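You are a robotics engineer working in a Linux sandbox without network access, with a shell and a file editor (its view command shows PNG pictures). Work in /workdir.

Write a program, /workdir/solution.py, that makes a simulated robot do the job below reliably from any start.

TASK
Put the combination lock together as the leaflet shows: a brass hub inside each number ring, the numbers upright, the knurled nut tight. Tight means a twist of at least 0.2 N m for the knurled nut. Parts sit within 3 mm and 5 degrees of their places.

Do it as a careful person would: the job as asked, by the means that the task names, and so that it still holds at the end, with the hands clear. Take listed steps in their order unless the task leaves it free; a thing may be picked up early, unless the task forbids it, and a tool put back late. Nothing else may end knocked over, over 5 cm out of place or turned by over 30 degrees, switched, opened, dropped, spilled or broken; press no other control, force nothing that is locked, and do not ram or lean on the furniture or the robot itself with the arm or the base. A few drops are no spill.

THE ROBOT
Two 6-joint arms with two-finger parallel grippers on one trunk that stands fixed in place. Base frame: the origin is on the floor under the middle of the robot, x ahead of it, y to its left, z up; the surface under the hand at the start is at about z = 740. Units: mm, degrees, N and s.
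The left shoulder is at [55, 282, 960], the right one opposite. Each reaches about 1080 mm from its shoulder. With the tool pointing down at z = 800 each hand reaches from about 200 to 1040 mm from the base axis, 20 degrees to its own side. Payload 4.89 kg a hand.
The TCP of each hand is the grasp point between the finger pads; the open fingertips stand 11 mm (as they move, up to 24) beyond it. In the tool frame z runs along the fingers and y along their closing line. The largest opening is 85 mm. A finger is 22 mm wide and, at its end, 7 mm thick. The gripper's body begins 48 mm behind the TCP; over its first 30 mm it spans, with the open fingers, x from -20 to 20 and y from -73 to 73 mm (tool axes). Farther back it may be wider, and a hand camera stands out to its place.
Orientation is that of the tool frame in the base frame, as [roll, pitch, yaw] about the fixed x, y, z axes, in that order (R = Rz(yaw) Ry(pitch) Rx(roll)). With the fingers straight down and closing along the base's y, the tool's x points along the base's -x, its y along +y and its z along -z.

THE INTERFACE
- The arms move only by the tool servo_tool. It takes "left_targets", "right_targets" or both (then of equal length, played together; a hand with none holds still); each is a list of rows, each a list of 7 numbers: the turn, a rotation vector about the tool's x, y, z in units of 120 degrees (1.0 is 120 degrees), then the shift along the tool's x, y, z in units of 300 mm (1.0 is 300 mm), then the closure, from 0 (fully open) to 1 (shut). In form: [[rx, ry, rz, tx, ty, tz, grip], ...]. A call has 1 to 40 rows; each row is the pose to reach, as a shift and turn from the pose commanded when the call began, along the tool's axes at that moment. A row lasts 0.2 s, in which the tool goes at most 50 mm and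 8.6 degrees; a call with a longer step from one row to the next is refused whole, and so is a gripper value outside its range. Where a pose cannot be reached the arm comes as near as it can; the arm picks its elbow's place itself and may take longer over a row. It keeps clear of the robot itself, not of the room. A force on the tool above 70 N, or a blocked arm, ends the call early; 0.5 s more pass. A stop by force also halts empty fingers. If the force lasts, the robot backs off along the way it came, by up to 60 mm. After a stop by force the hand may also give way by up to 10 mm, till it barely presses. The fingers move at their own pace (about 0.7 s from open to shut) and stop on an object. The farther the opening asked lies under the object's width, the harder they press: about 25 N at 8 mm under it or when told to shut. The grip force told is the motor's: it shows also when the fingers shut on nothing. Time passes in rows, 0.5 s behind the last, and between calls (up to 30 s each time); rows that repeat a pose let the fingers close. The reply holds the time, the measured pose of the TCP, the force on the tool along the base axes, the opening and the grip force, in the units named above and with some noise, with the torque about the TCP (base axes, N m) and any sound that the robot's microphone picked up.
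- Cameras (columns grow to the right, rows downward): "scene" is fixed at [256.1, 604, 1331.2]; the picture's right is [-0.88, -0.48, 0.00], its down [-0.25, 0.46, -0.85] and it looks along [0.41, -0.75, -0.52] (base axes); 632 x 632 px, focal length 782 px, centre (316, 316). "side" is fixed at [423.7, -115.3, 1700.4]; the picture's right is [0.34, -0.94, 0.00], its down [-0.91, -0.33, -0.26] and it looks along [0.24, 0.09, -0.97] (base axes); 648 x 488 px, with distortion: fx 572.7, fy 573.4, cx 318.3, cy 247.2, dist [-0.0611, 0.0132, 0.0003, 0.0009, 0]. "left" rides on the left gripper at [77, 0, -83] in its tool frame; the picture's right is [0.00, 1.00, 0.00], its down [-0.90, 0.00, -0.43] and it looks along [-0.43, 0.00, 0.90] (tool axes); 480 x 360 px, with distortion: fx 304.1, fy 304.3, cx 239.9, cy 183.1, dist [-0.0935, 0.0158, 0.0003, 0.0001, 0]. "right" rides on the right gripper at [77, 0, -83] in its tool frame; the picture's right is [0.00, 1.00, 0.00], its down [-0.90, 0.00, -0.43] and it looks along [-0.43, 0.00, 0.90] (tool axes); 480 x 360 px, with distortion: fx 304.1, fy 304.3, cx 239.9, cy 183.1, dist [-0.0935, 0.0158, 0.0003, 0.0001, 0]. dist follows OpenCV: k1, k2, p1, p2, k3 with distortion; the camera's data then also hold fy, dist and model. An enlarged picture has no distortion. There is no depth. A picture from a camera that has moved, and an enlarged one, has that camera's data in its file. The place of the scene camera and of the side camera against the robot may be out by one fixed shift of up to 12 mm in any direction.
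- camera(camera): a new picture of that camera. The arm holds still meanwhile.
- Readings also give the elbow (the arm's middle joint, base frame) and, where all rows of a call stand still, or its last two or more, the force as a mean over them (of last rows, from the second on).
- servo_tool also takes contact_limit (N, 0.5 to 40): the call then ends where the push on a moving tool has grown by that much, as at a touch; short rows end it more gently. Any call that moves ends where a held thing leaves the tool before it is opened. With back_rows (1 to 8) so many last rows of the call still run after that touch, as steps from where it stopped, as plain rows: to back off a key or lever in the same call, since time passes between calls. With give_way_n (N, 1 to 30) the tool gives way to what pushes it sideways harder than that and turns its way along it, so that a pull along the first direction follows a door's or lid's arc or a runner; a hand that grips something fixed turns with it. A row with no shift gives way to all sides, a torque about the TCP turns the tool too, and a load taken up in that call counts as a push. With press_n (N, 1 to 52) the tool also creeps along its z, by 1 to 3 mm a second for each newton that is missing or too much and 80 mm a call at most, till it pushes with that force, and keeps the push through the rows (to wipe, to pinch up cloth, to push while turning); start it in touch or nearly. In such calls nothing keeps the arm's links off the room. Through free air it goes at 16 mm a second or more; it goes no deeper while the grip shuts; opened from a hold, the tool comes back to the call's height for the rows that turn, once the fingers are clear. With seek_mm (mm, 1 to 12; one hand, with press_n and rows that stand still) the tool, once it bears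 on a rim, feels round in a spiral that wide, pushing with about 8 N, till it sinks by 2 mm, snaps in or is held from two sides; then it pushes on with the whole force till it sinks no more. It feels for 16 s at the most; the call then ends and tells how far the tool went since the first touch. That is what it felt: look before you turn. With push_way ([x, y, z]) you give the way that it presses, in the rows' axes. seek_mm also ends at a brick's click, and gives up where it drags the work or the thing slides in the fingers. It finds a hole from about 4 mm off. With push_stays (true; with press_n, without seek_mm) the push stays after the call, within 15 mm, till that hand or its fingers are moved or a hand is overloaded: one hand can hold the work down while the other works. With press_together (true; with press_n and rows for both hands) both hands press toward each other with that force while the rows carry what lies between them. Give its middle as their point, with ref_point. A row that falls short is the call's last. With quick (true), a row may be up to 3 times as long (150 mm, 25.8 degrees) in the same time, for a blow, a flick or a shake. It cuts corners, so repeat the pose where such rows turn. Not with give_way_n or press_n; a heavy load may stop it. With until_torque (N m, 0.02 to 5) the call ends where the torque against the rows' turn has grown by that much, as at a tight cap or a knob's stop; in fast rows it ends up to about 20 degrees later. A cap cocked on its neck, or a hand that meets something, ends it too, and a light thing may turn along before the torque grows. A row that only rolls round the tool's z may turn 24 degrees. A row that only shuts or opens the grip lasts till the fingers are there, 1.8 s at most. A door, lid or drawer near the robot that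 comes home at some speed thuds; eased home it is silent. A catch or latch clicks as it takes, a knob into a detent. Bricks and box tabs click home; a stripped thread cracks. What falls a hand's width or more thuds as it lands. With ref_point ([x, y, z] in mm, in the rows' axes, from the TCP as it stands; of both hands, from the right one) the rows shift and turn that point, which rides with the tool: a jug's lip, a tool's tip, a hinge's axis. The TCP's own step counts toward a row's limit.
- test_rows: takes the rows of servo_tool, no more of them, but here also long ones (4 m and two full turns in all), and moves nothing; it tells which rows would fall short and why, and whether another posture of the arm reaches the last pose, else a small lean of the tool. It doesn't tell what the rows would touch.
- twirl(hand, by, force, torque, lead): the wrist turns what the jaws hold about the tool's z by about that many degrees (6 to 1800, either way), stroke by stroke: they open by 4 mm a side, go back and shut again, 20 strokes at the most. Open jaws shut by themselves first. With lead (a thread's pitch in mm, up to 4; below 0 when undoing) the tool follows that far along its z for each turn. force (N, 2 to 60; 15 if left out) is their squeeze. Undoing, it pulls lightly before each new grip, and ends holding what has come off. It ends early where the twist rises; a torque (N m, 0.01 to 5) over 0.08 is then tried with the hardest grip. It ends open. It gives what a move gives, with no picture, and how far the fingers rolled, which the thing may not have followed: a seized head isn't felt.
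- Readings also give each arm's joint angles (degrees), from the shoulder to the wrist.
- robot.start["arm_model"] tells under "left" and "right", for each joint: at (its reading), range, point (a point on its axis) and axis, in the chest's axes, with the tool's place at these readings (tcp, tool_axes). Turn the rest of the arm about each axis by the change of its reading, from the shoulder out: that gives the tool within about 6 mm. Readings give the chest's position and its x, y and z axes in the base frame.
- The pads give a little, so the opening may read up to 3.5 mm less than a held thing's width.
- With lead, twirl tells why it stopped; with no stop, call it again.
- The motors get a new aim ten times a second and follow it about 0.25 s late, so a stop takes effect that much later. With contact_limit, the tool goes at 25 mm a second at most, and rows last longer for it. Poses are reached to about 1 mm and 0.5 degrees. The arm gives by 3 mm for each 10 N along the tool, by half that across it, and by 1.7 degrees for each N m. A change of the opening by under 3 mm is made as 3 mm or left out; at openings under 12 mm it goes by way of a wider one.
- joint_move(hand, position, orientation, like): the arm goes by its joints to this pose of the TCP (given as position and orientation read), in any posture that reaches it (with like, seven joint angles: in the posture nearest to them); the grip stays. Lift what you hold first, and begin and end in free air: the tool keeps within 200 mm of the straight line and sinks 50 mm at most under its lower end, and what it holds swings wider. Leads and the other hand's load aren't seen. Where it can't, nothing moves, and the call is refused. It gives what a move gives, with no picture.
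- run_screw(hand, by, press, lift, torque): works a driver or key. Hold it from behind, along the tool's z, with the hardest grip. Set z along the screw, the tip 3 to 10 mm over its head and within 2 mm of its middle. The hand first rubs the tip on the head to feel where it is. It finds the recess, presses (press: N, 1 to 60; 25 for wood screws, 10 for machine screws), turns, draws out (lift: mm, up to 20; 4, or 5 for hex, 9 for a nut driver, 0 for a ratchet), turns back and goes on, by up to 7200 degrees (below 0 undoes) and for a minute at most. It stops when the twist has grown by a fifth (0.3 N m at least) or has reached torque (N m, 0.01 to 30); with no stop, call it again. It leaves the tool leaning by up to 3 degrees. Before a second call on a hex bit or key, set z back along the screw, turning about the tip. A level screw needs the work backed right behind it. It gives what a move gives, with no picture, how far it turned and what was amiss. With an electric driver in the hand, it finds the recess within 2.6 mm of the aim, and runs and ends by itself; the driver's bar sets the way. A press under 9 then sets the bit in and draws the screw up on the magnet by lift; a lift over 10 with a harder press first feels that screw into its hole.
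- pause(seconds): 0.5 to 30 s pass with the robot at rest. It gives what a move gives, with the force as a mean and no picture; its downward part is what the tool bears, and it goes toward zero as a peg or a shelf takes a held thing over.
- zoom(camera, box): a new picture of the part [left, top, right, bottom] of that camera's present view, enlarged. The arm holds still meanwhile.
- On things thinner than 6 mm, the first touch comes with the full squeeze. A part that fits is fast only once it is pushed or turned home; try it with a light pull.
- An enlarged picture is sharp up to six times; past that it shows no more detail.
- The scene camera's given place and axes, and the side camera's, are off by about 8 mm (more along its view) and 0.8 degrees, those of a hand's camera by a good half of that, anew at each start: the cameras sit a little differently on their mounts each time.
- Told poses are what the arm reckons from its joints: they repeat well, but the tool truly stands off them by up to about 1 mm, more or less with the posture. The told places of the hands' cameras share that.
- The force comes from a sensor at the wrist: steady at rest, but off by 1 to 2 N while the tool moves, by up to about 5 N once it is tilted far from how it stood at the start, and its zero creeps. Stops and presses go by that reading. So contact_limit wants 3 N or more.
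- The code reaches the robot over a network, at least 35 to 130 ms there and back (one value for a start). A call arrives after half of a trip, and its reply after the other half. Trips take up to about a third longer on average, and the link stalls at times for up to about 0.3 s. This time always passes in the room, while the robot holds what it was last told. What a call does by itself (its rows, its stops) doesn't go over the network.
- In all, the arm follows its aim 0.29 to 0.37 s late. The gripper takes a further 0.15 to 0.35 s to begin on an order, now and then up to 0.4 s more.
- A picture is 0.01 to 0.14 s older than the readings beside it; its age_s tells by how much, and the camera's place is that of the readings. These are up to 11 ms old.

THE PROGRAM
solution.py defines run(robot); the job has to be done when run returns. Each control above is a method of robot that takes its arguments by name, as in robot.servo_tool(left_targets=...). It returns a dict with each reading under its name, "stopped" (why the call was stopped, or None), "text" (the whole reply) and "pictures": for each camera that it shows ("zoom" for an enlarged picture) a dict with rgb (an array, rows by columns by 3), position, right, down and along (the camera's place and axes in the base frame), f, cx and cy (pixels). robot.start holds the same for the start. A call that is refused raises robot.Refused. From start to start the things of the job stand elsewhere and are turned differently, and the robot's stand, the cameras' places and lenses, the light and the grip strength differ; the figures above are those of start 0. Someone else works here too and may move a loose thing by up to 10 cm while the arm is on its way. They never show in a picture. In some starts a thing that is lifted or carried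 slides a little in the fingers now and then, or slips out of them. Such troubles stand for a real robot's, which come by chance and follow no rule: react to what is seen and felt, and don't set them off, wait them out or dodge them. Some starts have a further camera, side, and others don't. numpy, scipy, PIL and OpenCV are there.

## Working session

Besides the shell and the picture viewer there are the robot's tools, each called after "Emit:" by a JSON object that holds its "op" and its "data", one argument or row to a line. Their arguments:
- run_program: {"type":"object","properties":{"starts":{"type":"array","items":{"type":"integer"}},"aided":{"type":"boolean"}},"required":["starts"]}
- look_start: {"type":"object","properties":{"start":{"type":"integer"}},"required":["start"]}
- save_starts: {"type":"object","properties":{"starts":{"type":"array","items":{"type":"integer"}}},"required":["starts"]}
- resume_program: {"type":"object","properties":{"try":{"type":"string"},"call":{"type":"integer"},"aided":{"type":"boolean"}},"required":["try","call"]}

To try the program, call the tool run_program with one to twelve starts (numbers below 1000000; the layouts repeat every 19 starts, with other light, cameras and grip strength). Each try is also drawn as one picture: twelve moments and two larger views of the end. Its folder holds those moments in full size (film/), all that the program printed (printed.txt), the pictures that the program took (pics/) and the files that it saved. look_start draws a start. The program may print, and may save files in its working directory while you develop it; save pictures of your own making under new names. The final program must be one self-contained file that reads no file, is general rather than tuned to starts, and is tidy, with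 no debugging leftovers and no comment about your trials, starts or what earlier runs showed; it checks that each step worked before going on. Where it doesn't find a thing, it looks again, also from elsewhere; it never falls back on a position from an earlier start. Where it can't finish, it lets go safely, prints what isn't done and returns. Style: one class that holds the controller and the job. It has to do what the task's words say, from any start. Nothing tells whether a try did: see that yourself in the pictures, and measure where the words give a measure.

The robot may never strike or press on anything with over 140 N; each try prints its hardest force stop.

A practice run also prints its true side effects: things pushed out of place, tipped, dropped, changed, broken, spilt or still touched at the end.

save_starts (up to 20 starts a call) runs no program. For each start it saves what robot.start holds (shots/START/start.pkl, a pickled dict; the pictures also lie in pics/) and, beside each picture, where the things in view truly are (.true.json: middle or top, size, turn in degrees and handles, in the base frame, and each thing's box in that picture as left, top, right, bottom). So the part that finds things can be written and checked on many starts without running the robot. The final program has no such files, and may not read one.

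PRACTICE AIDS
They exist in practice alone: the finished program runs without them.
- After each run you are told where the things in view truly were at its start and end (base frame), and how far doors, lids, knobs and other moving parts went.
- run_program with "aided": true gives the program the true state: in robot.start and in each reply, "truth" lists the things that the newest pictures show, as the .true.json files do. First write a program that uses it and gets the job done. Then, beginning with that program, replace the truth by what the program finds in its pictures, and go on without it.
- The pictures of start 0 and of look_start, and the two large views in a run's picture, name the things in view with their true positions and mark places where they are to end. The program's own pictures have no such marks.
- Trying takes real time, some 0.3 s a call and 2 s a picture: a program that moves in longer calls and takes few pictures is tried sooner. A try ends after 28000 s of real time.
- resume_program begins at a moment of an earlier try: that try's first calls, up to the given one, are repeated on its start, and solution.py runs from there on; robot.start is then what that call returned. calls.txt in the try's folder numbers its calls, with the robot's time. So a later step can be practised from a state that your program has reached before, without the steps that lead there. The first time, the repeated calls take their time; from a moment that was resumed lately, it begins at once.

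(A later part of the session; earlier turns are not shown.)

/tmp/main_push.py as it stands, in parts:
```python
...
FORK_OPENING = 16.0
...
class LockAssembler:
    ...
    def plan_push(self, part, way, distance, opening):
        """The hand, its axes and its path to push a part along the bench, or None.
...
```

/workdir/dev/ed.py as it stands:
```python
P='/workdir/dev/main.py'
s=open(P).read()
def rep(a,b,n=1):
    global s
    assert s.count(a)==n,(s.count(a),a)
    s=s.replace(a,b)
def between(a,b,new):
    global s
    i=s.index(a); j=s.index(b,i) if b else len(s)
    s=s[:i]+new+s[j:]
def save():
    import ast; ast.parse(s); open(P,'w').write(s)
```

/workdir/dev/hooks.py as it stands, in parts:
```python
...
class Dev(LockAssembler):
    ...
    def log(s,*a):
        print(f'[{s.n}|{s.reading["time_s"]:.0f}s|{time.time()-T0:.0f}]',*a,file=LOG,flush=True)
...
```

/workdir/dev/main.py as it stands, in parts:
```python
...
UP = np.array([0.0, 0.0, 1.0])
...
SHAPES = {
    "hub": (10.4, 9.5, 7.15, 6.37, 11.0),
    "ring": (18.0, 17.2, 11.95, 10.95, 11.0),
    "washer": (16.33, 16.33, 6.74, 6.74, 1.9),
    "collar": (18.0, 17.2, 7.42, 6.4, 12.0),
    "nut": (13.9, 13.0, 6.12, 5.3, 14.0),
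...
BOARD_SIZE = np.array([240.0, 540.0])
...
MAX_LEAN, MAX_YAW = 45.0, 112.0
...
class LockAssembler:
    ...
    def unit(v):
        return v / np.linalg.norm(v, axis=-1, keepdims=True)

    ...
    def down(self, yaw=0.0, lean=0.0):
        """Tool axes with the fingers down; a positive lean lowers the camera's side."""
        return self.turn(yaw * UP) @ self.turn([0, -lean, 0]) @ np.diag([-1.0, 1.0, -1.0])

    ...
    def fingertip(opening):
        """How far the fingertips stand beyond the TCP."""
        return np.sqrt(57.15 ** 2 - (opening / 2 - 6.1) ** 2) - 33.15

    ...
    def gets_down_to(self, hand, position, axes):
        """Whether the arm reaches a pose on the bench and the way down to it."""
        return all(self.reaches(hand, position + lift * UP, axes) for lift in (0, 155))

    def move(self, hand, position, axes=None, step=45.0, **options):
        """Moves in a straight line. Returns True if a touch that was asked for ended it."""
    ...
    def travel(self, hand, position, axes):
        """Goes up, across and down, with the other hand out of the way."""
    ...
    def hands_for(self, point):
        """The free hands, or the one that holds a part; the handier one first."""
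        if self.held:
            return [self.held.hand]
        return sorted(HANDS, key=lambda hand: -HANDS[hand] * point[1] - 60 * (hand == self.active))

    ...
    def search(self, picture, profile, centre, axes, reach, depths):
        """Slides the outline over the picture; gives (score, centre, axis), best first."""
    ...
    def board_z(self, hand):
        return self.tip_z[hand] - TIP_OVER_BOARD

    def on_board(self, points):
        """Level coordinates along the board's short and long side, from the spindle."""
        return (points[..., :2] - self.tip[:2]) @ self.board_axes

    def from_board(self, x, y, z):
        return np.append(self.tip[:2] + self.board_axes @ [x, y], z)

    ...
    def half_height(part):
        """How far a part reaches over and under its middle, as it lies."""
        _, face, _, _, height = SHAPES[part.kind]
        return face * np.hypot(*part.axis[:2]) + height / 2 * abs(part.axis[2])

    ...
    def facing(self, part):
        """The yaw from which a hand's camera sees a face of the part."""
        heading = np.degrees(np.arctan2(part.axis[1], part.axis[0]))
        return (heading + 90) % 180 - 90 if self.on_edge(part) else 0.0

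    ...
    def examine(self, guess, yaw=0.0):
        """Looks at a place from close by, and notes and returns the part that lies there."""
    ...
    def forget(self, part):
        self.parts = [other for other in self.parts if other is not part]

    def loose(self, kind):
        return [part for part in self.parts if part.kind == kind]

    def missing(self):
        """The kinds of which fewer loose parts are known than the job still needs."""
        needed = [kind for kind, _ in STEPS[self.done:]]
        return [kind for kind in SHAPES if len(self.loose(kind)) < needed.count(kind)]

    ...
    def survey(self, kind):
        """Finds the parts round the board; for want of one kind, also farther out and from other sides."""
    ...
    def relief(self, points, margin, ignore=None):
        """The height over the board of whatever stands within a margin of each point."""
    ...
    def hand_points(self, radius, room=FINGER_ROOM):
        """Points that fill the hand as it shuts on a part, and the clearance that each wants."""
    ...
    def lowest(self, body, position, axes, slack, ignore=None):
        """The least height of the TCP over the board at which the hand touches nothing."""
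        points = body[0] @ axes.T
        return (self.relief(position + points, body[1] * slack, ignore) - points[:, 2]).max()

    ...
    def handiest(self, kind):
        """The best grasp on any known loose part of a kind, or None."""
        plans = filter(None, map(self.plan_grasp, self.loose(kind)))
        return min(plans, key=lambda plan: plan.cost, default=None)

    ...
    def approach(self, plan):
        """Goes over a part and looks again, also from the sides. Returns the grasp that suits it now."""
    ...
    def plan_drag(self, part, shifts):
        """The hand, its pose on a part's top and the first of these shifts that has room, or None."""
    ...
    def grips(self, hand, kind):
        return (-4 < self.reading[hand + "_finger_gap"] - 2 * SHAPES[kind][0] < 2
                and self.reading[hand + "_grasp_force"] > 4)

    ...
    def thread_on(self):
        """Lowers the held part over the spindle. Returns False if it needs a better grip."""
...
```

```bash
cd /workdir && python - <<'E'
import glob,re
for d in sorted(glob.glob('runs/0[012]*')):
    try: L=open(d+'/log.txt').read().split('\n')
    except: continue
    tip=None; last=None
    for i,l in enumerate(L):
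        m=re.search(r'LOCK \[\s*([-\d.]+)\s+([-\d.]+)',l)
        if m: tip=(float(m[1]),float(m[2]))
        m=re.search(r'STEP \d+ (\w+)',l)
        if m: kind=m[1]
        m=re.search(r' plan (\w+) \[\s*([-\d.]+)\s+([-\d.]+).*cost ([\d.]+)',l)
        if m: last=(float(m[2]),float(m[3]),m[4])
        if 'servo_tool' in l and 'left the tool' in l and tip:
            m=re.search(r'servo_tool \w+ \[([-\d.]+), ([-\d.]+), ([-\d.]+)\]',l); x,y,z=map(float,m.groups())
            r=re.search(r'row (\d+)',l)[1]
            print(d[5:],kind,'from',round(last[0]-tip[0]),round(last[1]-tip[1]),'cost',last[2],'lost at',round(x-tip[0]),round(y-tip[1]),round(z),'row',r)
E
grep -l "left the tool" runs/02[012]*/printed.txt | while read f; do echo $f; grep -c "left the tool" $f; done; head -c 1500 runs/022_start58321/calls.txt
```

```text
008_start2 hub from 66 -55 cost 0.1 lost at 65 -55 918 row 7
010_start12 hub from -15 -395 cost 0.2 lost at -18 -394 821 row 3
010_start13 washer from -48 45 cost 2.8 lost at -49 50 818 row 3
010_start13 washer from -45 47 cost 2.3 lost at -44 51 775 row 2
010_start13 washer from -44 50 cost 1.8 lost at -43 50 775 row 2
010_start13 washer from -44 50 cost 2.7 lost at -48 52 819 row 3
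010_start13 washer from -45 48 cost 3.4 lost at -20 31 918 row 3
010_start13 washer from -58 48 cost 0.7 lost at -58 48 775 row 1
010_start13 washer from -56 49 cost 4.3 lost at -57 52 818 row 3
010_start13 washer from -52 50 cost 2.1 lost at -51 48 821 row 3
010_start13 washer from -54 47 cost 1.4 lost at -54 47 838 row 3
010_start13 washer from -54 47 cost 2.3 lost at -54 50 820 row 3
010_start13 washer from -50 47 cost 2.1 lost at -52 48 821 row 3
010_start5 washer from -78 51 cost 3.1 lost at -78 50 774 row 2
015_start13 washer from -27 53 cost 5.3 lost at -26 54 776 row 2
015_start5 washer from -72 51 cost 2.6 lost at -41 35 918 row 4
015_start5 washer from -61 46 cost 1.6 lost at -61 47 815 row 2
015_start5 washer from -60 45 cost 3.6 lost at -60 45 816 row 2
016_start1 nut from -81 75 cost 0.0 lost at -81 75 912 row 6
016_start4 nut from -80 75 cost 0.0 lost at -70 141 774 row 4
016_start4 nut from -80 75 cost 0.0 lost at -69 142 772 row 5
016_start4 nut from -80 75 cost 0.0 lost at -69 142 775 row 5
016_start4 nut from -80 75 cost 0.0 lost at -69 142 804 row 2
016_start4 nut from -80 75 cost 0.0 lost at -70 141 772 row 4
016_start4 nut from -80 75 cost 0.0 lost at -69 141 775 row 1
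016_start4 nut from -80 75 cost 0.0 lost at -69 142 772 row 5
016_start4 nut from -80 75 cost 0.0 lost at -69 122 773 row 5
016_start4 nut from -80 75 cost 0.0 lost at -69 124 772 row 5
016_start4 nut from -80 75 cost 0.0 lost at -69 124 806 row 3
016_start4 nut from -80 75 cost 0.0 lost at -70 124 774 row 2
016_start4 nut from -80 75 cost 0.0 lost at -67 122 775 row 5
016_start4 nut from -80 75 cost 0.0 lost at -69 122 772 row 5
016_start4 nut from -80 75 cost 0.0 lost at -68 122 819 row 3
016_start4 nut from -80 75 cost 0.0 lost at -71 141 772 row 5
016_start4 nut from -80 75 cost 0.0 lost at -71 140 774 row 4
016_start4 nut from -80 75 cost 0.0 lost at -71 140 807 row 3
016_start4 nut from -80 75 cost 0.0 lost at -71 140 774 row 2
016_start4 nut from -80 75 cost 0.0 lost at -69 141 817 row 3
016_start4 nut from -80 75 cost 0.0 lost at -71 139 774 row 5
016_start4 nut from -80 75 cost 0.0 lost at -71 138 774 row 5
016_start4 nut from -80 75 cost 0.0 lost at -69 141 774 row 5
016_start4 nut from -80 75 cost 0.0 lost at -68 141 822 row 3
016_start4 nut from -80 75 cost 0.0 lost at -71 144 772 row 5
016_start4 nut from -80 75 cost 0.0 lost at -70 138 774 row 5
016_start4 nut from -80 75 cost 0.0 lost at -70 140 774 row 7
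016_start4 nut from -80 75 cost 0.0 lost at -68 143 774 row 4
016_start4 nut from -80 75 cost 0.0 lost at -68 142 775 row 5
016_start4 nut from -80 75 cost 0.0 lost at -70 144 775 row 4
016_start4 nut from -80 75 cost 0.0 lost at -70 147 809 row 3
016_start4 nut from -80 75 cost 0.0 lost at -70 148 772 row 5
016_start4 nut from -80 75 cost 0.0 lost at -71 150 804 row 3
016_start4 nut from -80 75 cost 0.0 lost at -70 149 774 row 2
016_start4 nut from -80 75 cost 0.0 lost at -67 148 821 row 3
016_start4 nut from -80 75 cost 0.0 lost at -70 146 804 row 2
016_start4 nut from -80 75 cost 0.0 lost at -70 139 807 row 3
016_start4 nut from -80 75 cost 0.0 lost at -71 139 774 row 2
016_start4 nut from -80 75 cost 0.0 lost at -67 142 775 row 5
016_start4 nut from -80 75 cost 0.0 lost at -70 144 774 row 5
016_start4 nut from -80 75 cost 0.0 lost at -70 145 775 row 5
016_start4 nut from -80 75 cost 0.0 lost at -70 145 808 row 3
016_start4 nut from -80 75 cost 0.0 lost at -70 146 809 row 2
016_start4 nut from -80 75 cost 0.0 lost at -70 140 774 row 4
016_start5 nut from -80 76 cost 0.0 lost at -69 140 772 row 5
016_start5 nut from -80 76 cost 0.0 lost at -70 140 774 row 5
016_start5 nut from -80 76 cost 0.0 lost at -72 136 774 row 2
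016_start5 nut from -80 76 cost 0.0 lost at -71 136 774 row 2
016_start5 nut from -80 76 cost 0.0 lost at -69 136 776 row 5
016_start5 nut from -80 76 cost 0.0 lost at -69 142 774 row 4
016_start5 nut from -80 76 cost 0.0 lost at -66 142 772 row 5
016_start5 nut from -80 76 cost 0.0 lost at -66 142 774 row 4
016_start5 nut from -80 76 cost 0.0 lost at -67 141 774 row 5
016_start5 nut from -80 76 cost 0.0 lost at -67 141 806 row 3
016_start5 nut from -80 76 cost 0.0 lost at -67 141 774 row 2
016_start5 nut from -80 76 cost 0.0 lost at -61 145 776 row 5
016_start5 nut from -80 76 cost 0.0 lost at -62 141 772 row 5
016_start5 nut from -80 76 cost 0.0 lost at -62 142 800 row 2
016_start5 nut from -80 76 cost 0.0 lost at -61 141 774 row 5
016_start5 nut from -80 76 cost 0.0 lost at -59 143 772 row 5
016_start5 nut from -80 76 cost 0.0 lost at -68 140 774 row 5
016_start5 nut from -80 76 cost 0.0 lost at -68 139 775 row 5
016_start5 nut from -80 76 cost 0.0 lost at -67 138 774 row 5
016_start5 nut from -80 76 cost 0.0 lost at -68 139 809 row 3
016_start5 nut from -80 76 cost 0.0 lost at -64 133 774 row 4
016_start5 nut from -80 76 cost 0.0 lost at -64 133 774 row 4
016_start5 nut from -80 76 cost 0.0 lost at -64 131 772 row 5
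016_start5 nut from -80 76 cost 0.0 lost at -70 141 804 row 2
016_start5 nut from -80 76 cost 0.0 lost at -68 137 808 row 3
016_start5 nut from -80 76 cost 0.0 lost at -70 138 774 row 4
016_start5 nut from -80 76 cost 0.0 lost at -67 137 775 row 3
016_start5 nut from -80 76 cost 0.0 lost at -68 138 774 row 4
016_start5 nut from -80 76 cost 0.0 lost at -67 138 774 row 2
016_start5 nut from -80 76 cost 0.0 lost at -70 140 804 row 4
016_start5 nut from -80 76 cost 0.0 lost at -65 145 773 row 5
016_start5 nut from -80 76 cost 0.0 lost at -70 140 809 row 3
016_start5 nut from -80 76 cost 0.0 lost at -68 140 774 row 4
016_start5 nut from -80 76 cost 0.0 lost at -67 139 772 row 4
016_start5 nut from -80 76 cost 0.0 lost at -69 139 774 row 4
016_start5 nut from -80 76 cost 0.0 lost at -69 140 818 row 3
016_start5 nut from -80 76 cost 0.0 lost at -69 140 808 row 3
016_start5 nut from -80 76 cost 0.0 lost at -64 135 774 row 2
016_start5 nut from -80 76 cost 0.0 lost at -59 133 775 row 5
016_start5 nut from -80 76 cost 0.0 lost at -63 131 772 row 4
016_start5 nut from -80 76 cost 0.0 lost at -61 131 808 row 3
016_start5 nut from -80 76 cost 0.0 lost at -61 135 772 row 4
016_start5 nut from -80 76 cost 0.0 lost at -60 136 774 row 5
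016_start5 nut from -80 76 cost 0.0 lost at -60 134 772 row 5
016_start5 nut from -80 76 cost 0.0 lost at -60 133 774 row 4
016_start5 nut from -80 76 cost 0.0 lost at -70 140 803 row 4
016_start7 nut from -80 75 cost 0.0 lost at 51 181 803 row 2
016_start7 nut from -80 75 cost 0.0 lost at 51 178 809 row 3
016_start7 nut from -80 75 cost 0.0 lost at 51 180 811 row 3
016_start7 nut from -80 75 cost 0.0 lost at 51 180 772 row 2
016_start7 nut from -80 75 cost 0.0 lost at 53 179 816 row 3
016_start7 nut from -80 75 cost 0.0 lost at 52 180 772 row 5
016_start7 nut from -80 75 cost 0.0 lost at 52 180 804 row 2
016_start7 nut from -80 75 cost 0.0 lost at 52 182 774 row 4
016_start7 nut from -80 75 cost 0.0 lost at 52 181 774 row 4
016_start7 nut from -80 75 cost 0.0 lost at 51 181 811 row 3
016_start7 nut from -80 75 cost 0.0 lost at 54 180 776 row 5
016_start7 nut from -80 75 cost 0.0 lost at 54 180 818 row 3
016_start7 nut from -80 75 cost 0.0 lost at 53 178 772 row 4
016_start7 nut from -80 75 cost 0.0 lost at 53 179 807 row 3
016_start7 nut from -80 75 cost 0.0 lost at 54 179 809 row 3
016_start7 nut from -80 75 cost 0.0 lost at 53 177 811 row 3
016_start7 nut from -80 75 cost 0.0 lost at 54 176 774 row 4
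016_start7 nut from -80 75 cost 0.0 lost at 55 181 774 row 4
016_start7 nut from -80 75 cost 0.0 lost at 55 180 823 row 3
016_start7 nut from -80 75 cost 0.0 lost at 54 182 772 row 5
016_start7 nut from -80 75 cost 0.0 lost at 55 180 772 row 5
016_start7 nut from -80 75 cost 0.0 lost at 55 180 774 row 4
016_start7 nut from -80 75 cost 0.0 lost at 54 180 774 row 5
016_start7 nut from -80 75 cost 0.0 lost at 55 180 815 row 3
016_start7 nut from -80 75 cost 0.0 lost at 55 180 794 row 2
016_start7 nut from -80 75 cost 0.0 lost at 58 178 776 row 3
016_start7 nut from -80 75 cost 0.0 lost at 57 180 808 row 3
016_start7 nut from -80 75 cost 0.0 lost at 57 180 772 row 5
016_start7 nut from -80 75 cost 0.0 lost at 52 181 811 row 3
016_start7 nut from -80 75 cost 0.0 lost at 50 181 819 row 3
016_start7 nut from -80 75 cost 0.0 lost at 54 181 776 row 5
016_start7 nut from -80 75 cost 0.0 lost at 54 181 774 row 4
016_start7 nut from -80 75 cost 0.0 lost at 54 181 772 row 5
016_start7 nut from -80 75 cost 0.0 lost at 51 180 774 row 5
016_start7 nut from -80 75 cost 0.0 lost at 52 181 772 row 5
016_start7 nut from -80 75 cost 0.0 lost at 52 181 826 row 4
016_start7 nut from -80 75 cost 0.0 lost at 50 178 826 row 4
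016_start7 nut from -80 75 cost 0.0 lost at 52 169 773 row 5
016_start7 nut from -80 75 cost 0.0 lost at 52 168 822 row 3
016_start7 nut from -80 75 cost 0.0 lost at 52 168 810 row 3
016_start7 nut from -80 75 cost 0.0 lost at 56 166 776 row 5
016_start7 nut from -80 75 cost 0.0 lost at 57 166 822 row 3
016_start7 nut from -80 75 cost 0.0 lost at 55 170 818 row 3
016_start7 nut from -80 75 cost 0.0 lost at 51 182 806 row 3
016_start7 nut from -80 75 cost 0.0 lost at 53 180 772 row 2
016_start7 nut from -80 75 cost 0.0 lost at 53 180 825 row 2
016_start7 nut from -80 75 cost 0.0 lost at 43 172 774 row 5
016_start8 nut from -80 75 cost 0.0 lost at 12 99 814 row 3
016_start8 nut from -80 75 cost 0.0 lost at 12 96 773 row 5
016_start8 nut from -80 75 cost 0.0 lost at 13 96 775 row 2
016_start8 nut from -80 75 cost 0.0 lost at 13 95 775 row 5
016_start8 nut from -80 75 cost 0.0 lost at 12 94 773 row 2
016_start8 nut from -80 75 cost 0.0 lost at 12 95 818 row 3
016_start8 nut from -80 75 cost 0.0 lost at 11 97 818 row 3
016_start8 nut from -80 75 cost 0.0 lost at 12 97 820 row 3
016_start8 nut from -80 75 cost 0.0 lost at 11 99 773 row 2
016_start8 nut from -80 75 cost 0.0 lost at 13 99 822 row 3
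016_start8 nut from -80 75 cost 0.0 lost at 10 99 773 row 3
016_start8 nut from -80 75 cost 0.0 lost at 9 99 775 row 2
016_start8 nut from -80 75 cost 0.0 lost at 13 96 773 row 2
016_start8 nut from -80 75 cost 0.0 lost at 12 97 773 row 4
016_start8 nut from -80 75 cost 0.0 lost at 13 95 812 row 3
016_start8 nut from -80 75 cost 0.0 lost at 14 95 775 row 2
016_start8 nut from -80 75 cost 0.0 lost at 16 98 822 row 3
016_start8 nut from -80 75 cost 0.0 lost at 14 97 774 row 4
016_start8 nut from -80 75 cost 0.0 lost at 14 94 776 row 2
016_start8 nut from -80 75 cost 0.0 lost at 16 99 814 row 3
016_start8 nut from -80 75 cost 0.0 lost at 10 101 790 row 3
016_start8 nut from -80 75 cost 0.0 lost at 12 99 773 row 5
016_start8 nut from -80 75 cost 0.0 lost at 12 101 808 row 3
016_start8 nut from -80 75 cost 0.0 lost at 10 100 810 row 3
016_start8 nut from -80 75 cost 0.0 lost at 10 99 772 row 2
016_start8 nut from -80 75 cost 0.0 lost at 10 99 808 row 3
016_start8 nut from -80 75 cost 0.0 lost at 11 99 775 row 2
016_start8 nut from -80 75 cost 0.0 lost at 10 100 809 row 3
016_start8 nut from -80 75 cost 0.0 lost at 8 101 773 row 5
016_start8 nut from -80 75 cost 0.0 lost at 10 102 773 row 5
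016_start8 nut from -80 75 cost 0.0 lost at 10 100 811 row 3
016_start8 nut from -80 75 cost 0.0 lost at 10 99 775 row 2
016_start8 nut from -80 75 cost 0.0 lost at 9 100 820 row 3
016_start8 nut from -80 75 cost 0.0 lost at 8 98 793 row 2
016_start8 nut from -80 75 cost 0.0 lost at 8 98 773 row 3
016_start8 nut from -80 75 cost 0.0 lost at 7 96 812 row 3
016_start8 nut from -80 75 cost 0.0 lost at 8 97 775 row 2
016_start8 nut from -80 75 cost 0.0 lost at 8 96 775 row 4
016_start8 nut from -80 75 cost 0.0 lost at 8 96 773 row 4
017_start4 nut from -80 75 cost 0.0 lost at -70 141 817 row 3
017_start4 nut from -80 75 cost 0.0 lost at -71 141 774 row 14
017_start4 nut from -80 75 cost 0.0 lost at -72 142 832 row 4
017_start4 nut from -80 75 cost 0.0 lost at -70 140 796 row 2
017_start4 nut from -80 75 cost 0.0 lost at -71 146 774 row 7
017_start4 nut from -80 75 cost 0.0 lost at -72 147 774 row 2
017_start4 nut from -80 75 cost 0.0 lost at -71 146 774 row 2
017_start4 nut from -80 75 cost 0.0 lost at -74 141 775 row 1
017_start4 nut from -80 75 cost 0.0 lost at -72 144 832 row 4
017_start4 nut from -80 75 cost 0.0 lost at -76 125 772 row 3
017_start4 nut from -80 75 cost 0.0 lost at -76 125 774 row 1
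017_start4 nut from -80 75 cost 0.0 lost at -74 124 774 row 4
017_start4 nut from -80 75 cost 0.0 lost at -75 125 774 row 2
017_start4 nut from -80 75 cost 0.0 lost at -76 129 775 row 4
017_start4 nut from -80 75 cost 0.0 lost at -76 133 774 row 2
017_start4 nut from -80 75 cost 0.0 lost at -71 139 775 row 2
017_start4 nut from -80 75 cost 0.0 lost at -71 137 774 row 4
017_start4 nut from -80 75 cost 0.0 lost at -71 138 774 row 2
017_start4 nut from -80 75 cost 0.0 lost at -70 140 774 row 2
017_start4 nut from -80 75 cost 0.0 lost at -69 140 774 row 4
017_start4 nut from -80 75 cost 0.0 lost at -70 141 775 row 1
017_start4 nut from -80 75 cost 0.0 lost at -68 141 774 row 2
017_start4 nut from -80 75 cost 0.0 lost at -63 145 774 row 8
017_start4 nut from -80 75 cost 0.0 lost at -65 146 774 row 2
017_start4 nut from -80 75 cost 0.0 lost at -67 142 817 row 2
017_start4 nut from -80 75 cost 0.0 lost at -58 137 774 row 2
017_start4 nut from -80 75 cost 0.0 lost at -59 137 774 row 4
017_start4 nut from -80 75 cost 0.0 lost at -59 141 774 row 9
017_start4 nut from -80 75 cost 0.0 lost at -61 143 775 row 4
017_start5 nut from -80 77 cost 0.0 lost at -69 140 775 row 7
017_start5 nut from -80 77 cost 0.0 lost at -68 140 775 row 11
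017_start5 nut from -80 77 cost 0.0 lost at -69 140 774 row 4
017_start5 nut from -80 77 cost 0.0 lost at -69 143 825 row 2
017_start5 nut from -80 77 cost 0.0 lost at -79 133 831 row 4
017_start5 nut from -80 77 cost 0.0 lost at -69 139 774 row 2
017_start5 nut from -80 77 cost 0.0 lost at -69 141 815 row 4
017_start5 nut from -80 77 cost 0.0 lost at -75 129 774 row 4
017_start5 nut from -80 77 cost 0.0 lost at -74 130 773 row 2
017_start5 nut from -80 77 cost 0.0 lost at -75 129 774 row 2
017_start5 nut from -80 77 cost 0.0 lost at -69 129 774 row 2
017_start5 nut from -80 77 cost 0.0 lost at -67 126 775 row 4
017_start5 nut from -80 77 cost 0.0 lost at -67 127 774 row 2
017_start5 nut from -80 77 cost 0.0 lost at -67 126 771 row 3
017_start5 nut from -80 77 cost 0.0 lost at -66 126 774 row 5
017_start5 nut from -80 77 cost 0.0 lost at -66 126 832 row 4
017_start5 nut from -80 77 cost 0.0 lost at -69 140 775 row 3
017_start5 nut from -80 77 cost 0.0 lost at -69 141 771 row 2
017_start5 nut from -80 77 cost 0.0 lost at -70 142 775 row 4
017_start5 nut from -80 77 cost 0.0 lost at -68 139 772 row 19
017_start5 nut from -80 77 cost 0.0 lost at -67 140 775 row 2
017_start5 nut from -80 77 cost 0.0 lost at -63 136 774 row 4
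017_start5 nut from -80 77 cost 0.0 lost at -63 136 772 row 2
017_start5 nut from -80 77 cost 0.0 lost at -67 140 775 row 4
017_start5 nut from -80 77 cost 0.0 lost at -67 140 774 row 2
017_start5 nut from -80 77 cost 0.0 lost at -70 141 772 row 2
017_start5 nut from -80 77 cost 0.0 lost at -68 141 774 row 2
017_start5 nut from -80 77 cost 0.0 lost at -68 145 774 row 5
017_start5 nut from -80 77 cost 0.0 lost at -70 146 774 row 2
017_start5 nut from -80 77 cost 0.0 lost at -71 147 772 row 3
017_start5 nut from -80 77 cost 0.0 lost at -70 148 775 row 2
017_start5 nut from -80 77 cost 0.0 lost at -71 146 832 row 4
017_start5 nut from -80 77 cost 0.0 lost at -70 146 774 row 4
017_start5 nut from -80 77 cost 0.0 lost at -72 147 774 row 2
017_start7 nut from -80 75 cost 0.0 lost at 50 182 774 row 4
017_start7 nut from -80 75 cost 0.0 lost at 51 180 822 row 2
017_start7 nut from -80 75 cost 0.0 lost at 40 165 774 row 2
017_start7 nut from -80 75 cost 0.0 lost at 39 165 774 row 4
017_start7 nut from -80 75 cost 0.0 lost at 41 165 775 row 2
017_start7 nut from -80 75 cost 0.0 lost at 40 167 775 row 4
017_start7 nut from -80 75 cost 0.0 lost at 43 168 774 row 12
017_start7 nut from -80 75 cost 0.0 lost at 42 173 774 row 2
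017_start7 nut from -80 75 cost 0.0 lost at 41 172 775 row 2
017_start7 nut from -80 75 cost 0.0 lost at 49 180 774 row 2
017_start7 nut from -80 75 cost 0.0 lost at 50 180 822 row 2
017_start7 nut from -80 75 cost 0.0 lost at 51 178 774 row 2
017_start7 nut from -80 75 cost 0.0 lost at 49 181 774 row 2
017_start7 nut from -80 75 cost 0.0 lost at 51 182 774 row 8
017_start7 nut from -80 75 cost 0.0 lost at 49 182 775 row 2
017_start7 nut from -80 75 cost 0.0 lost at 50 179 774 row 4
017_start7 nut from -80 75 cost 0.0 lost at 52 179 775 row 1
017_start7 nut from -80 75 cost 0.0 lost at 53 182 774 row 5
017_start7 nut from -80 75 cost 0.0 lost at 48 180 775 row 2
017_start7 nut from -80 75 cost 0.0 lost at 50 182 774 row 10
017_start7 nut from -80 75 cost 0.0 lost at 49 182 775 row 2
017_start8 nut from -80 75 cost 0.0 lost at 8 101 775 row 2
017_start8 nut from -80 75 cost 0.0 lost at 11 102 775 row 2
017_start8 nut from -80 75 cost 0.0 lost at 11 103 775 row 3
017_start8 nut from -80 75 cost 0.0 lost at 10 103 775 row 1
017_start8 nut from -80 75 cost 0.0 lost at 11 101 775 row 4
017_start8 nut from -80 75 cost 0.0 lost at 11 100 775 row 7
017_start8 nut from -80 75 cost 0.0 lost at 9 104 775 row 2
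017_start8 nut from -80 75 cost 0.0 lost at 8 102 775 row 2
017_start8 nut from -80 75 cost 0.0 lost at 10 101 772 row 2
017_start8 nut from -80 75 cost 0.0 lost at 11 98 775 row 7
017_start8 nut from -80 75 cost 0.0 lost at 10 100 772 row 3
017_start8 nut from -80 75 cost 0.0 lost at 11 101 772 row 2
017_start8 nut from -80 75 cost 0.0 lost at 9 101 776 row 2
017_start8 nut from -80 75 cost 0.0 lost at 11 99 774 row 2
017_start8 nut from -80 75 cost 0.0 lost at 11 99 775 row 14
017_start8 nut from -80 75 cost 0.0 lost at 10 100 832 row 4
017_start8 nut from -80 75 cost 0.0 lost at 10 100 775 row 2
018_start1 nut from 87 -84 cost 5.2 lost at 87 -84 917 row 7
018_start1 nut from 87 -89 cost 6.4 lost at 88 -89 774 row 2
018_start1 nut from 86 -89 cost 5.8 lost at 86 -89 819 row 3
018_start1 nut from 84 -90 cost 7.7 lost at 74 -75 917 row 3
018_start1 nut from 14 -96 cost 9.8 lost at 30 0 917 row 2
018_start13 nut from 80 116 cost 6.6 lost at 34 10 918 row 3
018_start7 nut from -8 -104 cost 7.9 lost at -8 -105 809 row 2
018_start7 nut from -7 -102 cost 6.3 lost at -8 -102 775 row 2
019_start1 washer from 95 16 cost 6.8 lost at 95 15 775 row 6
019_start1 washer from 94 17 cost 3.6 lost at 4 0 899 row 3
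019_start13 ring from 88 23 cost 0.2 lost at 88 23 917 row 7
019_start4 hub from 56 -66 cost 0.1 lost at 30 1 918 row 3
023_start1 ring from 52 84 cost 0.1 lost at 28 -1 918 row 3
023_start1 nut from -56 -145 cost 0.0 lost at -57 -145 864 row 4
023_start16 nut from -40 -164 cost 0.0 lost at -40 -163 917 row 7
023_start6 ring from 100 204 cost 0.1 lost at 101 204 918 row 7
023_start6 nut from -205 31 cost 0.0 lost at -205 31 886 row 6
024_start13 ring from 108 172 cost 0.1 lost at 108 172 889 row 5
024_start13 hub from 54 28 cost 3.8 lost at 61 27 877 row 5
024_start13 hub from 69 -8 cost 4.1 lost at 76 -4 884 row 5
024_start13 hub from 128 -225 cost 7.4 lost at 133 -226 883 row 5
024_start2 hub from -37 58 cost 1.7 lost at -39 60 917 row 7
024_start2 hub from -51 14 cost 3.1 lost at -57 14 860 row 4
024_start2 washer from -113 -24 cost 6.6 lost at -113 -24 775 row 2
024_start2 washer from -113 -21 cost 5.8 lost at 1 0 871 row 8
024_start4 ring from 99 -122 cost 0.1 lost at 99 -122 907 row 6
runs/020_start24/printed.txt
1
runs/021_start350017/printed.txt
1
runs/022_start58321/printed.txt
3
1 2.6 s servo_tool
2 4.7 s servo_tool
3 7.7 s servo_tool
4 7.8 s zoom
5 10.6 s servo_tool
6 10.6 s zoom
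7 12.5 s servo_tool
8 12.6 s zoom
9 16.5 s servo_tool
10 16.5 s zoom
11 20.4 s servo_tool
12 23.4 s servo_tool
13 23.4 s zoom
14 26.7 s servo_tool
15 26.7 s zoom
16 30.1 s servo_tool
17 30.1 s zoom
18 33.3 s servo_tool
19 33.3 s zoom
20 35.8 s servo_tool
21 35.8 s zoom
22 38.3 s servo_tool
23 38.4 s zoom
24 42.2 s servo_tool
25 46.0 s servo_tool
26 46.0 s zoom
27 49.9 s servo_tool
28 49.9 s zoom
29 53.6 s servo_tool
30 56.7 s servo_tool
31 56.8 s zoom
32 60.0 s servo_tool
33 60.1 s zoom
34 63.2 s servo_tool
35 63.3 s zoom
36 66.2 s servo_tool
37 66.2 s zoom
38 68.5 s servo_tool
39 68.5 s zoom
40 70.9 s servo_tool
41 71.0 s zoom
42 75.4 s servo_tool
43 78.3 s servo_tool
44 78.4 s zoom
45 81.2 s servo_tool
46 81.3 s zoom
47 84.1 s servo_tool
48 84.2 s zoom
49 84.3 s zoom
50 85.9 s zoom
51 87.5 s zoom
52 95.3 s zoom
53 98.2 s servo_tool
54 98.3 s zoom
55 98.4 s zoom
56 99.3 s zoom
57 100.8 s zoom
58 107.7 s zoom
59 115.7 s servo_tool
60 118.6 s servo_tool
61 118.7 s zoom
62 118.8 s zoom
63 125.8 s zoom
64 126.8 s zoom
65 133.5 s zoom
66 142.8 s servo_tool
67 142.9 s zoom
68 151.6 s servo_tool
69 151.7 s zoom
70 151.8 s zoom
71 153.1 s zoom
72 154.1 s zoom
73 154.9 s zoom
74 158.0 s servo_tool
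75 160.2 s servo_tool
76 160.2 s zoom
77 162.2 s servo_tool
78 164.2 s servo_tool
79 165.7 s servo_tool
80 167.9 s servo_tool
81 169.8 s servo_tool
82 170.9 s servo_tool
83 171.0 s zoom
8
```

```bash
cd /workdir && cat > /tmp/e.py <<'E'
import sys; sys.path.insert(0,'/workdir/dev')
import ed
ed.between("    def plan_drag(self, part, shifts):","    def grips(self, hand, kind):",'''    def plan_push(self, part, way, distance, opening):
        """The hand, its axes and its path to push a part along the bench, or None.

        Parted fingers push with the fork between them, shut ones with a finger's flat back.
        """
        side, heading = np.cross(UP, way), np.degrees(np.arctan2(way[1], way[0]))
        length, width = self.half_size(part, way), self.half_size(part, side)
        ground = self.relief(part.centre[None], -SHAPES[part.kind][0], part)[0]
        if self.relief(part.centre + np.linspace(25, distance, 20)[:, None] * way, width - 2, part).max() > ground:
            return None
        body, tip = self.hand_points(opening / 2, 0), self.fingertip(opening)
        line = part.centre + np.linspace(-length - 14, distance - length - 7, 30)[:, None] * way
        stances = ((0,), (0,), (0, -180, 180)) if opening else ((0, -6, 6, -12, 12), (0, -20, 20), (-90, 90))
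        for aside, lean, yaw, hand in product(*stances, self.hands_for(part.centre)):
            axes = self.down(heading + yaw, lean)
            path = line + aside * side - tip * axes[:, 2]
            floor = self.lowest(body, path[0], axes, 1.2, part)
            path[:, 2] = self.board_z(hand) + floor
            if (abs(heading + yaw) < MAX_YAW and abs(aside) < width + 7
                    and abs(floor + tip * axes[2, 2] - ground) < self.half_size(part)
                    and all(self.lowest(body, position, axes, 1.2, part) < floor + 0.1
                            and self.gets_down_to(hand, position, axes) for position in path)):
                return hand, axes, path
        return None

    def push(self, part, way, distance, opening=0.0):
        """Pushes a part with the fingertips and finds it again. Returns False if they have no room."""
        plan = self.plan_push(part, way, distance, opening)
        if not plan:
            return False
        hand, axes, path = plan
        self.forget(part)
        self.opening[hand] = opening
        self.travel(hand, path[0] + (2 * self.half_size(part) + 8) * UP, axes)
        self.move(hand, path[0] - 4 * UP, step=2, contact_limit=3)
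        path[:, 2] = self.aim[hand][0][2] + 0.6
        self.move(hand, path[0])
        self.move(hand, path[-1], step=7 if opening else 2.5, contact_limit=6)
        self.move(hand, self.aim[hand][0] - 4 * way)
        self.examine(part.centre + distance * way)
        return True

    def push_to_edge(self, part):
        """Pushes a flat washer till it leans on an edge of the board, so the fingers get down beside it."""
        place = self.on_board(part.centre)
        ways = sorted((abs(way) @ BOARD_SIZE / 2 - way @ place, *self.board_axes @ way, 0)
                      for way in np.vstack([np.eye(2), -np.eye(2)]))
        return ways[0][0] > 0 and any(self.push(part, np.array(way), to_edge + 8, FORK_OPENING)
                                      for to_edge, *way in ways)

    def push_clear(self, part):
        """Pushes a part that is hemmed in to a place with room round it, on the board if it can."""
        options = []
        for distance, heading in product((45, 65, 90), np.radians(range(-180, 180, 30))):
            way = np.append(self.board_axes @ [np.cos(heading), np.sin(heading)], 0)
            goal = part.centre[None] + distance * way
            if self.relief(goal, SHAPES[part.kind][0] + 18, part)[0] <= 0:
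                options.append((self.relief(goal, -20, part)[0] < 0, distance, *way))
        return any(self.push(part, np.array(way), distance) for _, distance, *way in sorted(options))

''')
ed.between("    def pick(self, kind):","        self.move(hand, plan.position + 16 * UP, plan.axes, step=10)",'''    def choose(self, kind):
        """The handiest grasp on a part of a kind or, if those are hemmed in, on a part that is in their way."""
        if kind in self.missing():
            self.survey(kind)
        plan = self.handiest(self.loose(kind))
        if not plan:
            for part in self.loose(kind):
                if not part.seen_close:
                    self.forget(part)
                    self.examine(part.centre, self.facing(part))
            neighbours = [other for other in self.parts if other.kind != "washer" and any(
                np.linalg.norm(other.centre - part.centre) < 56 for part in self.loose(kind))]
            plan = self.handiest(self.loose(kind)) or self.handiest(neighbours)
        if plan:
            return plan
        if any(map(self.push_clear, self.loose(kind))):
            raise RuntimeError(f"the {kind} was hemmed in and was pushed clear")
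        self.parts.clear()
        self.maybe_on_spindle = True
        raise RuntimeError(f"no {kind} was found that can be gripped")

    def pick(self, plan):
        """Grips a loose part and lifts it."""
        plan = self.approach(plan)
        hand, part, kind = plan.hand, plan.part, plan.part.kind
        width = 2 * SHAPES[kind][0]
        if plan.touch_down and self.push_to_edge(part):
            raise RuntimeError(f"the {kind} lay too flat to be gripped and was pushed to the board's edge")
''')
ed.rep('''    def handiest(self, kind):
        """The best grasp on any known loose part of a kind, or None."""
        plans = filter(None, map(self.plan_grasp, self.loose(kind)))
        return min(plans, key=lambda plan: plan.cost, default=None)''','''    def handiest(self, parts):
        """The best grasp on any of these parts, or None."""
        return min(filter(None, map(self.plan_grasp, parts)), key=lambda plan: plan.cost, default=None)''')
ed.rep('''                self.pick(kind)
            if not self.thread_on():''','''                self.pick(self.choose(kind))
            if self.held.kind != kind or not self.thread_on():''')
ed.rep('''    def half_height(part):
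        """How far a part reaches over and under its middle, as it lies."""
        _, face, _, _, height = SHAPES[part.kind]
        return face * np.hypot(*part.axis[:2]) + height / 2 * abs(part.axis[2])''','''    def half_size(part, direction=UP):
        """How far a part reaches from its middle in a direction, as it lies."""
        _, face, _, _, height = SHAPES[part.kind]
        return face * np.linalg.norm(np.cross(part.axis, direction)) + height / 2 * abs(part.axis @ direction)''')
ed.s=ed.s.replace("self.half_height(","self.half_size(")
ed.rep("part = SimpleNamespace(kind=kind, **vars(fit or rough))","part = SimpleNamespace(kind=kind, seen_close=False, **vars(fit or rough))")
ed.rep("        part.centre = fit.centre\n        part.axis = self.read","        part.centre, part.seen_close = fit.centre, True\n        part.axis = self.read")
ed.rep("FINGER_ROOM = 9.0\n","FINGER_ROOM = 9.0\nFORK_OPENING = 16.0\n")
ed.save()
E
python /tmp/e.py && cat > /tmp/t1.py <<'E'
import sys,glob,pickle,time,numpy as np
sys.path.insert(0,'/workdir/dev'); from main import *
np.set_printoptions(precision=1,suppress=True)
class T(LockAssembler):
    def push(s,part,way,distance,opening=0.0):
        p=s.plan_push(part,way,distance,opening)
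        if p: print(' |',p[0],'way',way[:2],distance.__round__(),'yaw',np.degrees(np.arctan2(-p[1][0,1],p[1][1,1])).round(),'lean',np.degrees(np.arcsin(-p[1][2,0])).round(),'tip from',s.on_board(p[2][0]+s.fingertip(opening)*p[1][:,2]),end='')
        return bool(p)
def load(d):
    f=sorted(glob.glob(f'/workdir/runs/{d}/state*.pkl'),key=lambda f:int(f.split('state')[-1][:-4]))[-1]
    s=T.__new__(T); vars(s).update(pickle.load(open(f,'rb'))); s.held=None; return s
def mk(s,kind,x,y,axis):
    p=SimpleNamespace(kind=kind,axis=s.unit(np.array(axis,float)),centre=s.from_board(x,y,0),score=1); p.centre[2]=s.board_z('left')+s.half_size(p); return p
for d in sys.argv[1:]:
  s=load(d); s.parts=[]; print(d,s.tip)
  for kind,x,y,axis in [('hub',67,25,[.68,-.73,0]),('hub',48,22,UP),('hub',48,0,UP),('hub',54,-9,UP),('hub',43,-25,[1,0,0]),('hub',43,0,[1,0,0]),('hub',48,-10,[0,1,0]),('hub',56,-2,[.9,.4,0]),('ring',44,-34,[1,0,0]),('hub',0,48,[1,0,0]),('hub',-7,44,[0.3,1,0]),('hub',-48,0,[0,1,0]),('washer',53,-8,UP),('washer',0,54,UP),('washer',-54,0,UP),('washer',60,150,UP),('washer',-100,-50,UP)]:
    p=mk(s,kind,x,y,axis); s.parts=[p]; t=time.time()
    print(kind,x,y,axis,end='')
    if kind=='washer': print(' edge',s.push_to_edge(p),end='')
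    print(' clear',s.push_clear(p),f'{time.time()-t:.1f}s')
E
python /tmp/t1.py 019_start8 024_start7
```

```text
019_start8 [649.6  30.4 868.7]
hub 67 25 [0.68, -0.73, 0] | left way [-0.  1.] 45 yaw 0.0 lean -0.0 tip from [67.   0.5] clear True 0.1s
hub 48 22 [0. 0. 1.] | left way [-0.  1.] 45 yaw 0.0 lean -20.0 tip from [60.  -1.5] clear True 0.1s
hub 48 0 [0. 0. 1.] | left way [-0.  1.] 90 yaw 0.0 lean -20.0 tip from [ 60.  -23.5] clear True 0.4s
hub 54 -9 [0. 0. 1.] | right way [0.5 0.9] 45 yaw -30.0 lean -20.0 tip from [ 52.6 -35.4] clear True 0.1s
hub 43 -25 [1, 0, 0] | right way [-0.5 -0.9] 65 yaw -30.0 lean -20.0 tip from [65.9 -9.4] clear True 0.5s
hub 43 0 [1, 0, 0] clear False 1.1s
hub 48 -10 [0, 1, 0] | right way [ 0. -1.] 65 yaw 0.0 lean -20.0 tip from [60.   9.5] clear True 0.4s
hub 56 -2 [0.9, 0.4, 0] | right way [0.5 0.9] 45 yaw -30.0 lean -20.0 tip from [ 54.4 -28.8] clear True 0.1s
ring 44 -34 [1, 0, 0] | right way [-0.5 -0.9] 65 yaw -30.0 lean -0.0 tip from [ 70.2 -12.6] clear True 0.5s
hub 0 48 [1, 0, 0] | left way [1. 0.] 90 yaw 90.0 lean -0.0 tip from [-19.5  54. ] clear True 0.8s
hub -7 44 [0.3, 1, 0] | left way [1. 0.] 90 yaw 90.0 lean -20.0 tip from [-31.7  50. ] clear True 0.7s
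hub -48 0 [0, 1, 0] | left way [ 0. -1.] 90 yaw 0.0 lean 20.0 tip from [-54.   19.5] clear True 0.5s
washer 53 -8 [0. 0. 1.] edge False clear False 1.0s
washer 0 54 [0. 0. 1.] edge False clear False 0.8s
washer -54 0 [0. 0. 1.] edge False clear False 0.9s
washer 60 150 [0. 0. 1.] | left way [1. 0.] 68 yaw 0.0 lean -0.0 tip from [ 29.7 150. ] edge True | left way [-1. -0.] 45 yaw -90.0 lean -0.0 tip from [ 90.3 150. ] clear True 0.1s
washer -100 -50 [0. 0. 1.] | right way [-1. -0.] 28 yaw 0.0 lean -0.0 tip from [-69.7 -50. ] edge True | right way [0.5 0.9] 45 yaw -30.0 lean -0.0 tip from [-115.2  -76.3] clear True 0.1s
024_start7 [750.4  30.1 867.7]
hub 67 25 [0.68, -0.73, 0] | left way [-0.  1.] 45 yaw 0.0 lean -0.0 tip from [67.   0.5] clear True 0.0s
hub 48 22 [0. 0. 1.] clear False 1.1s
hub 48 0 [0. 0. 1.] clear False 0.9s
hub 54 -9 [0. 0. 1.] clear False 1.2s
hub 43 -25 [1, 0, 0] clear False 1.3s
hub 43 0 [1, 0, 0] clear False 1.0s
hub 48 -10 [0, 1, 0] clear False 1.1s
hub 56 -2 [0.9, 0.4, 0] | left way [ 0. -1.] 65 yaw 0.0 lean -0.0 tip from [62.  22.9] clear True 0.3s
ring 44 -34 [1, 0, 0] | right way [-0.5 -0.9] 65 yaw -30.0 lean -0.0 tip from [ 70.2 -12.6] clear True 0.3s
hub 0 48 [1, 0, 0] | left way [1. 0.] 90 yaw 90.0 lean -0.0 tip from [-19.5  54. ] clear True 0.8s
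hub -7 44 [0.3, 1, 0] | left way [1. 0.] 90 yaw 90.0 lean -20.0 tip from [-31.7  50. ] clear True 0.7s
hub -48 0 [0, 1, 0] | right way [ 0. -1.] 90 yaw 0.0 lean 20.0 tip from [-54.   19.5] clear True 0.5s
washer 53 -8 [0. 0. 1.] edge False clear False 1.3s
washer 0 54 [0. 0. 1.] edge False clear False 0.8s
washer -54 0 [0. 0. 1.] edge False clear False 1.3s
washer 60 150 [0. 0. 1.] | left way [1. 0.] 68 yaw 0.0 lean -0.0 tip from [ 29.7 150. ] edge True | left way [-1. -0.] 45 yaw -90.0 lean -0.0 tip from [ 90.3 150. ] clear True 0.1s
washer -100 -50 [0. 0. 1.] | right way [-1. -0.] 28 yaw 0.0 lean -0.0 tip from [-69.7 -50. ] edge True | right way [0.5 0.9] 45 yaw -30.0 lean -0.0 tip from [-115.2  -76.3] clear True 0.1s
```

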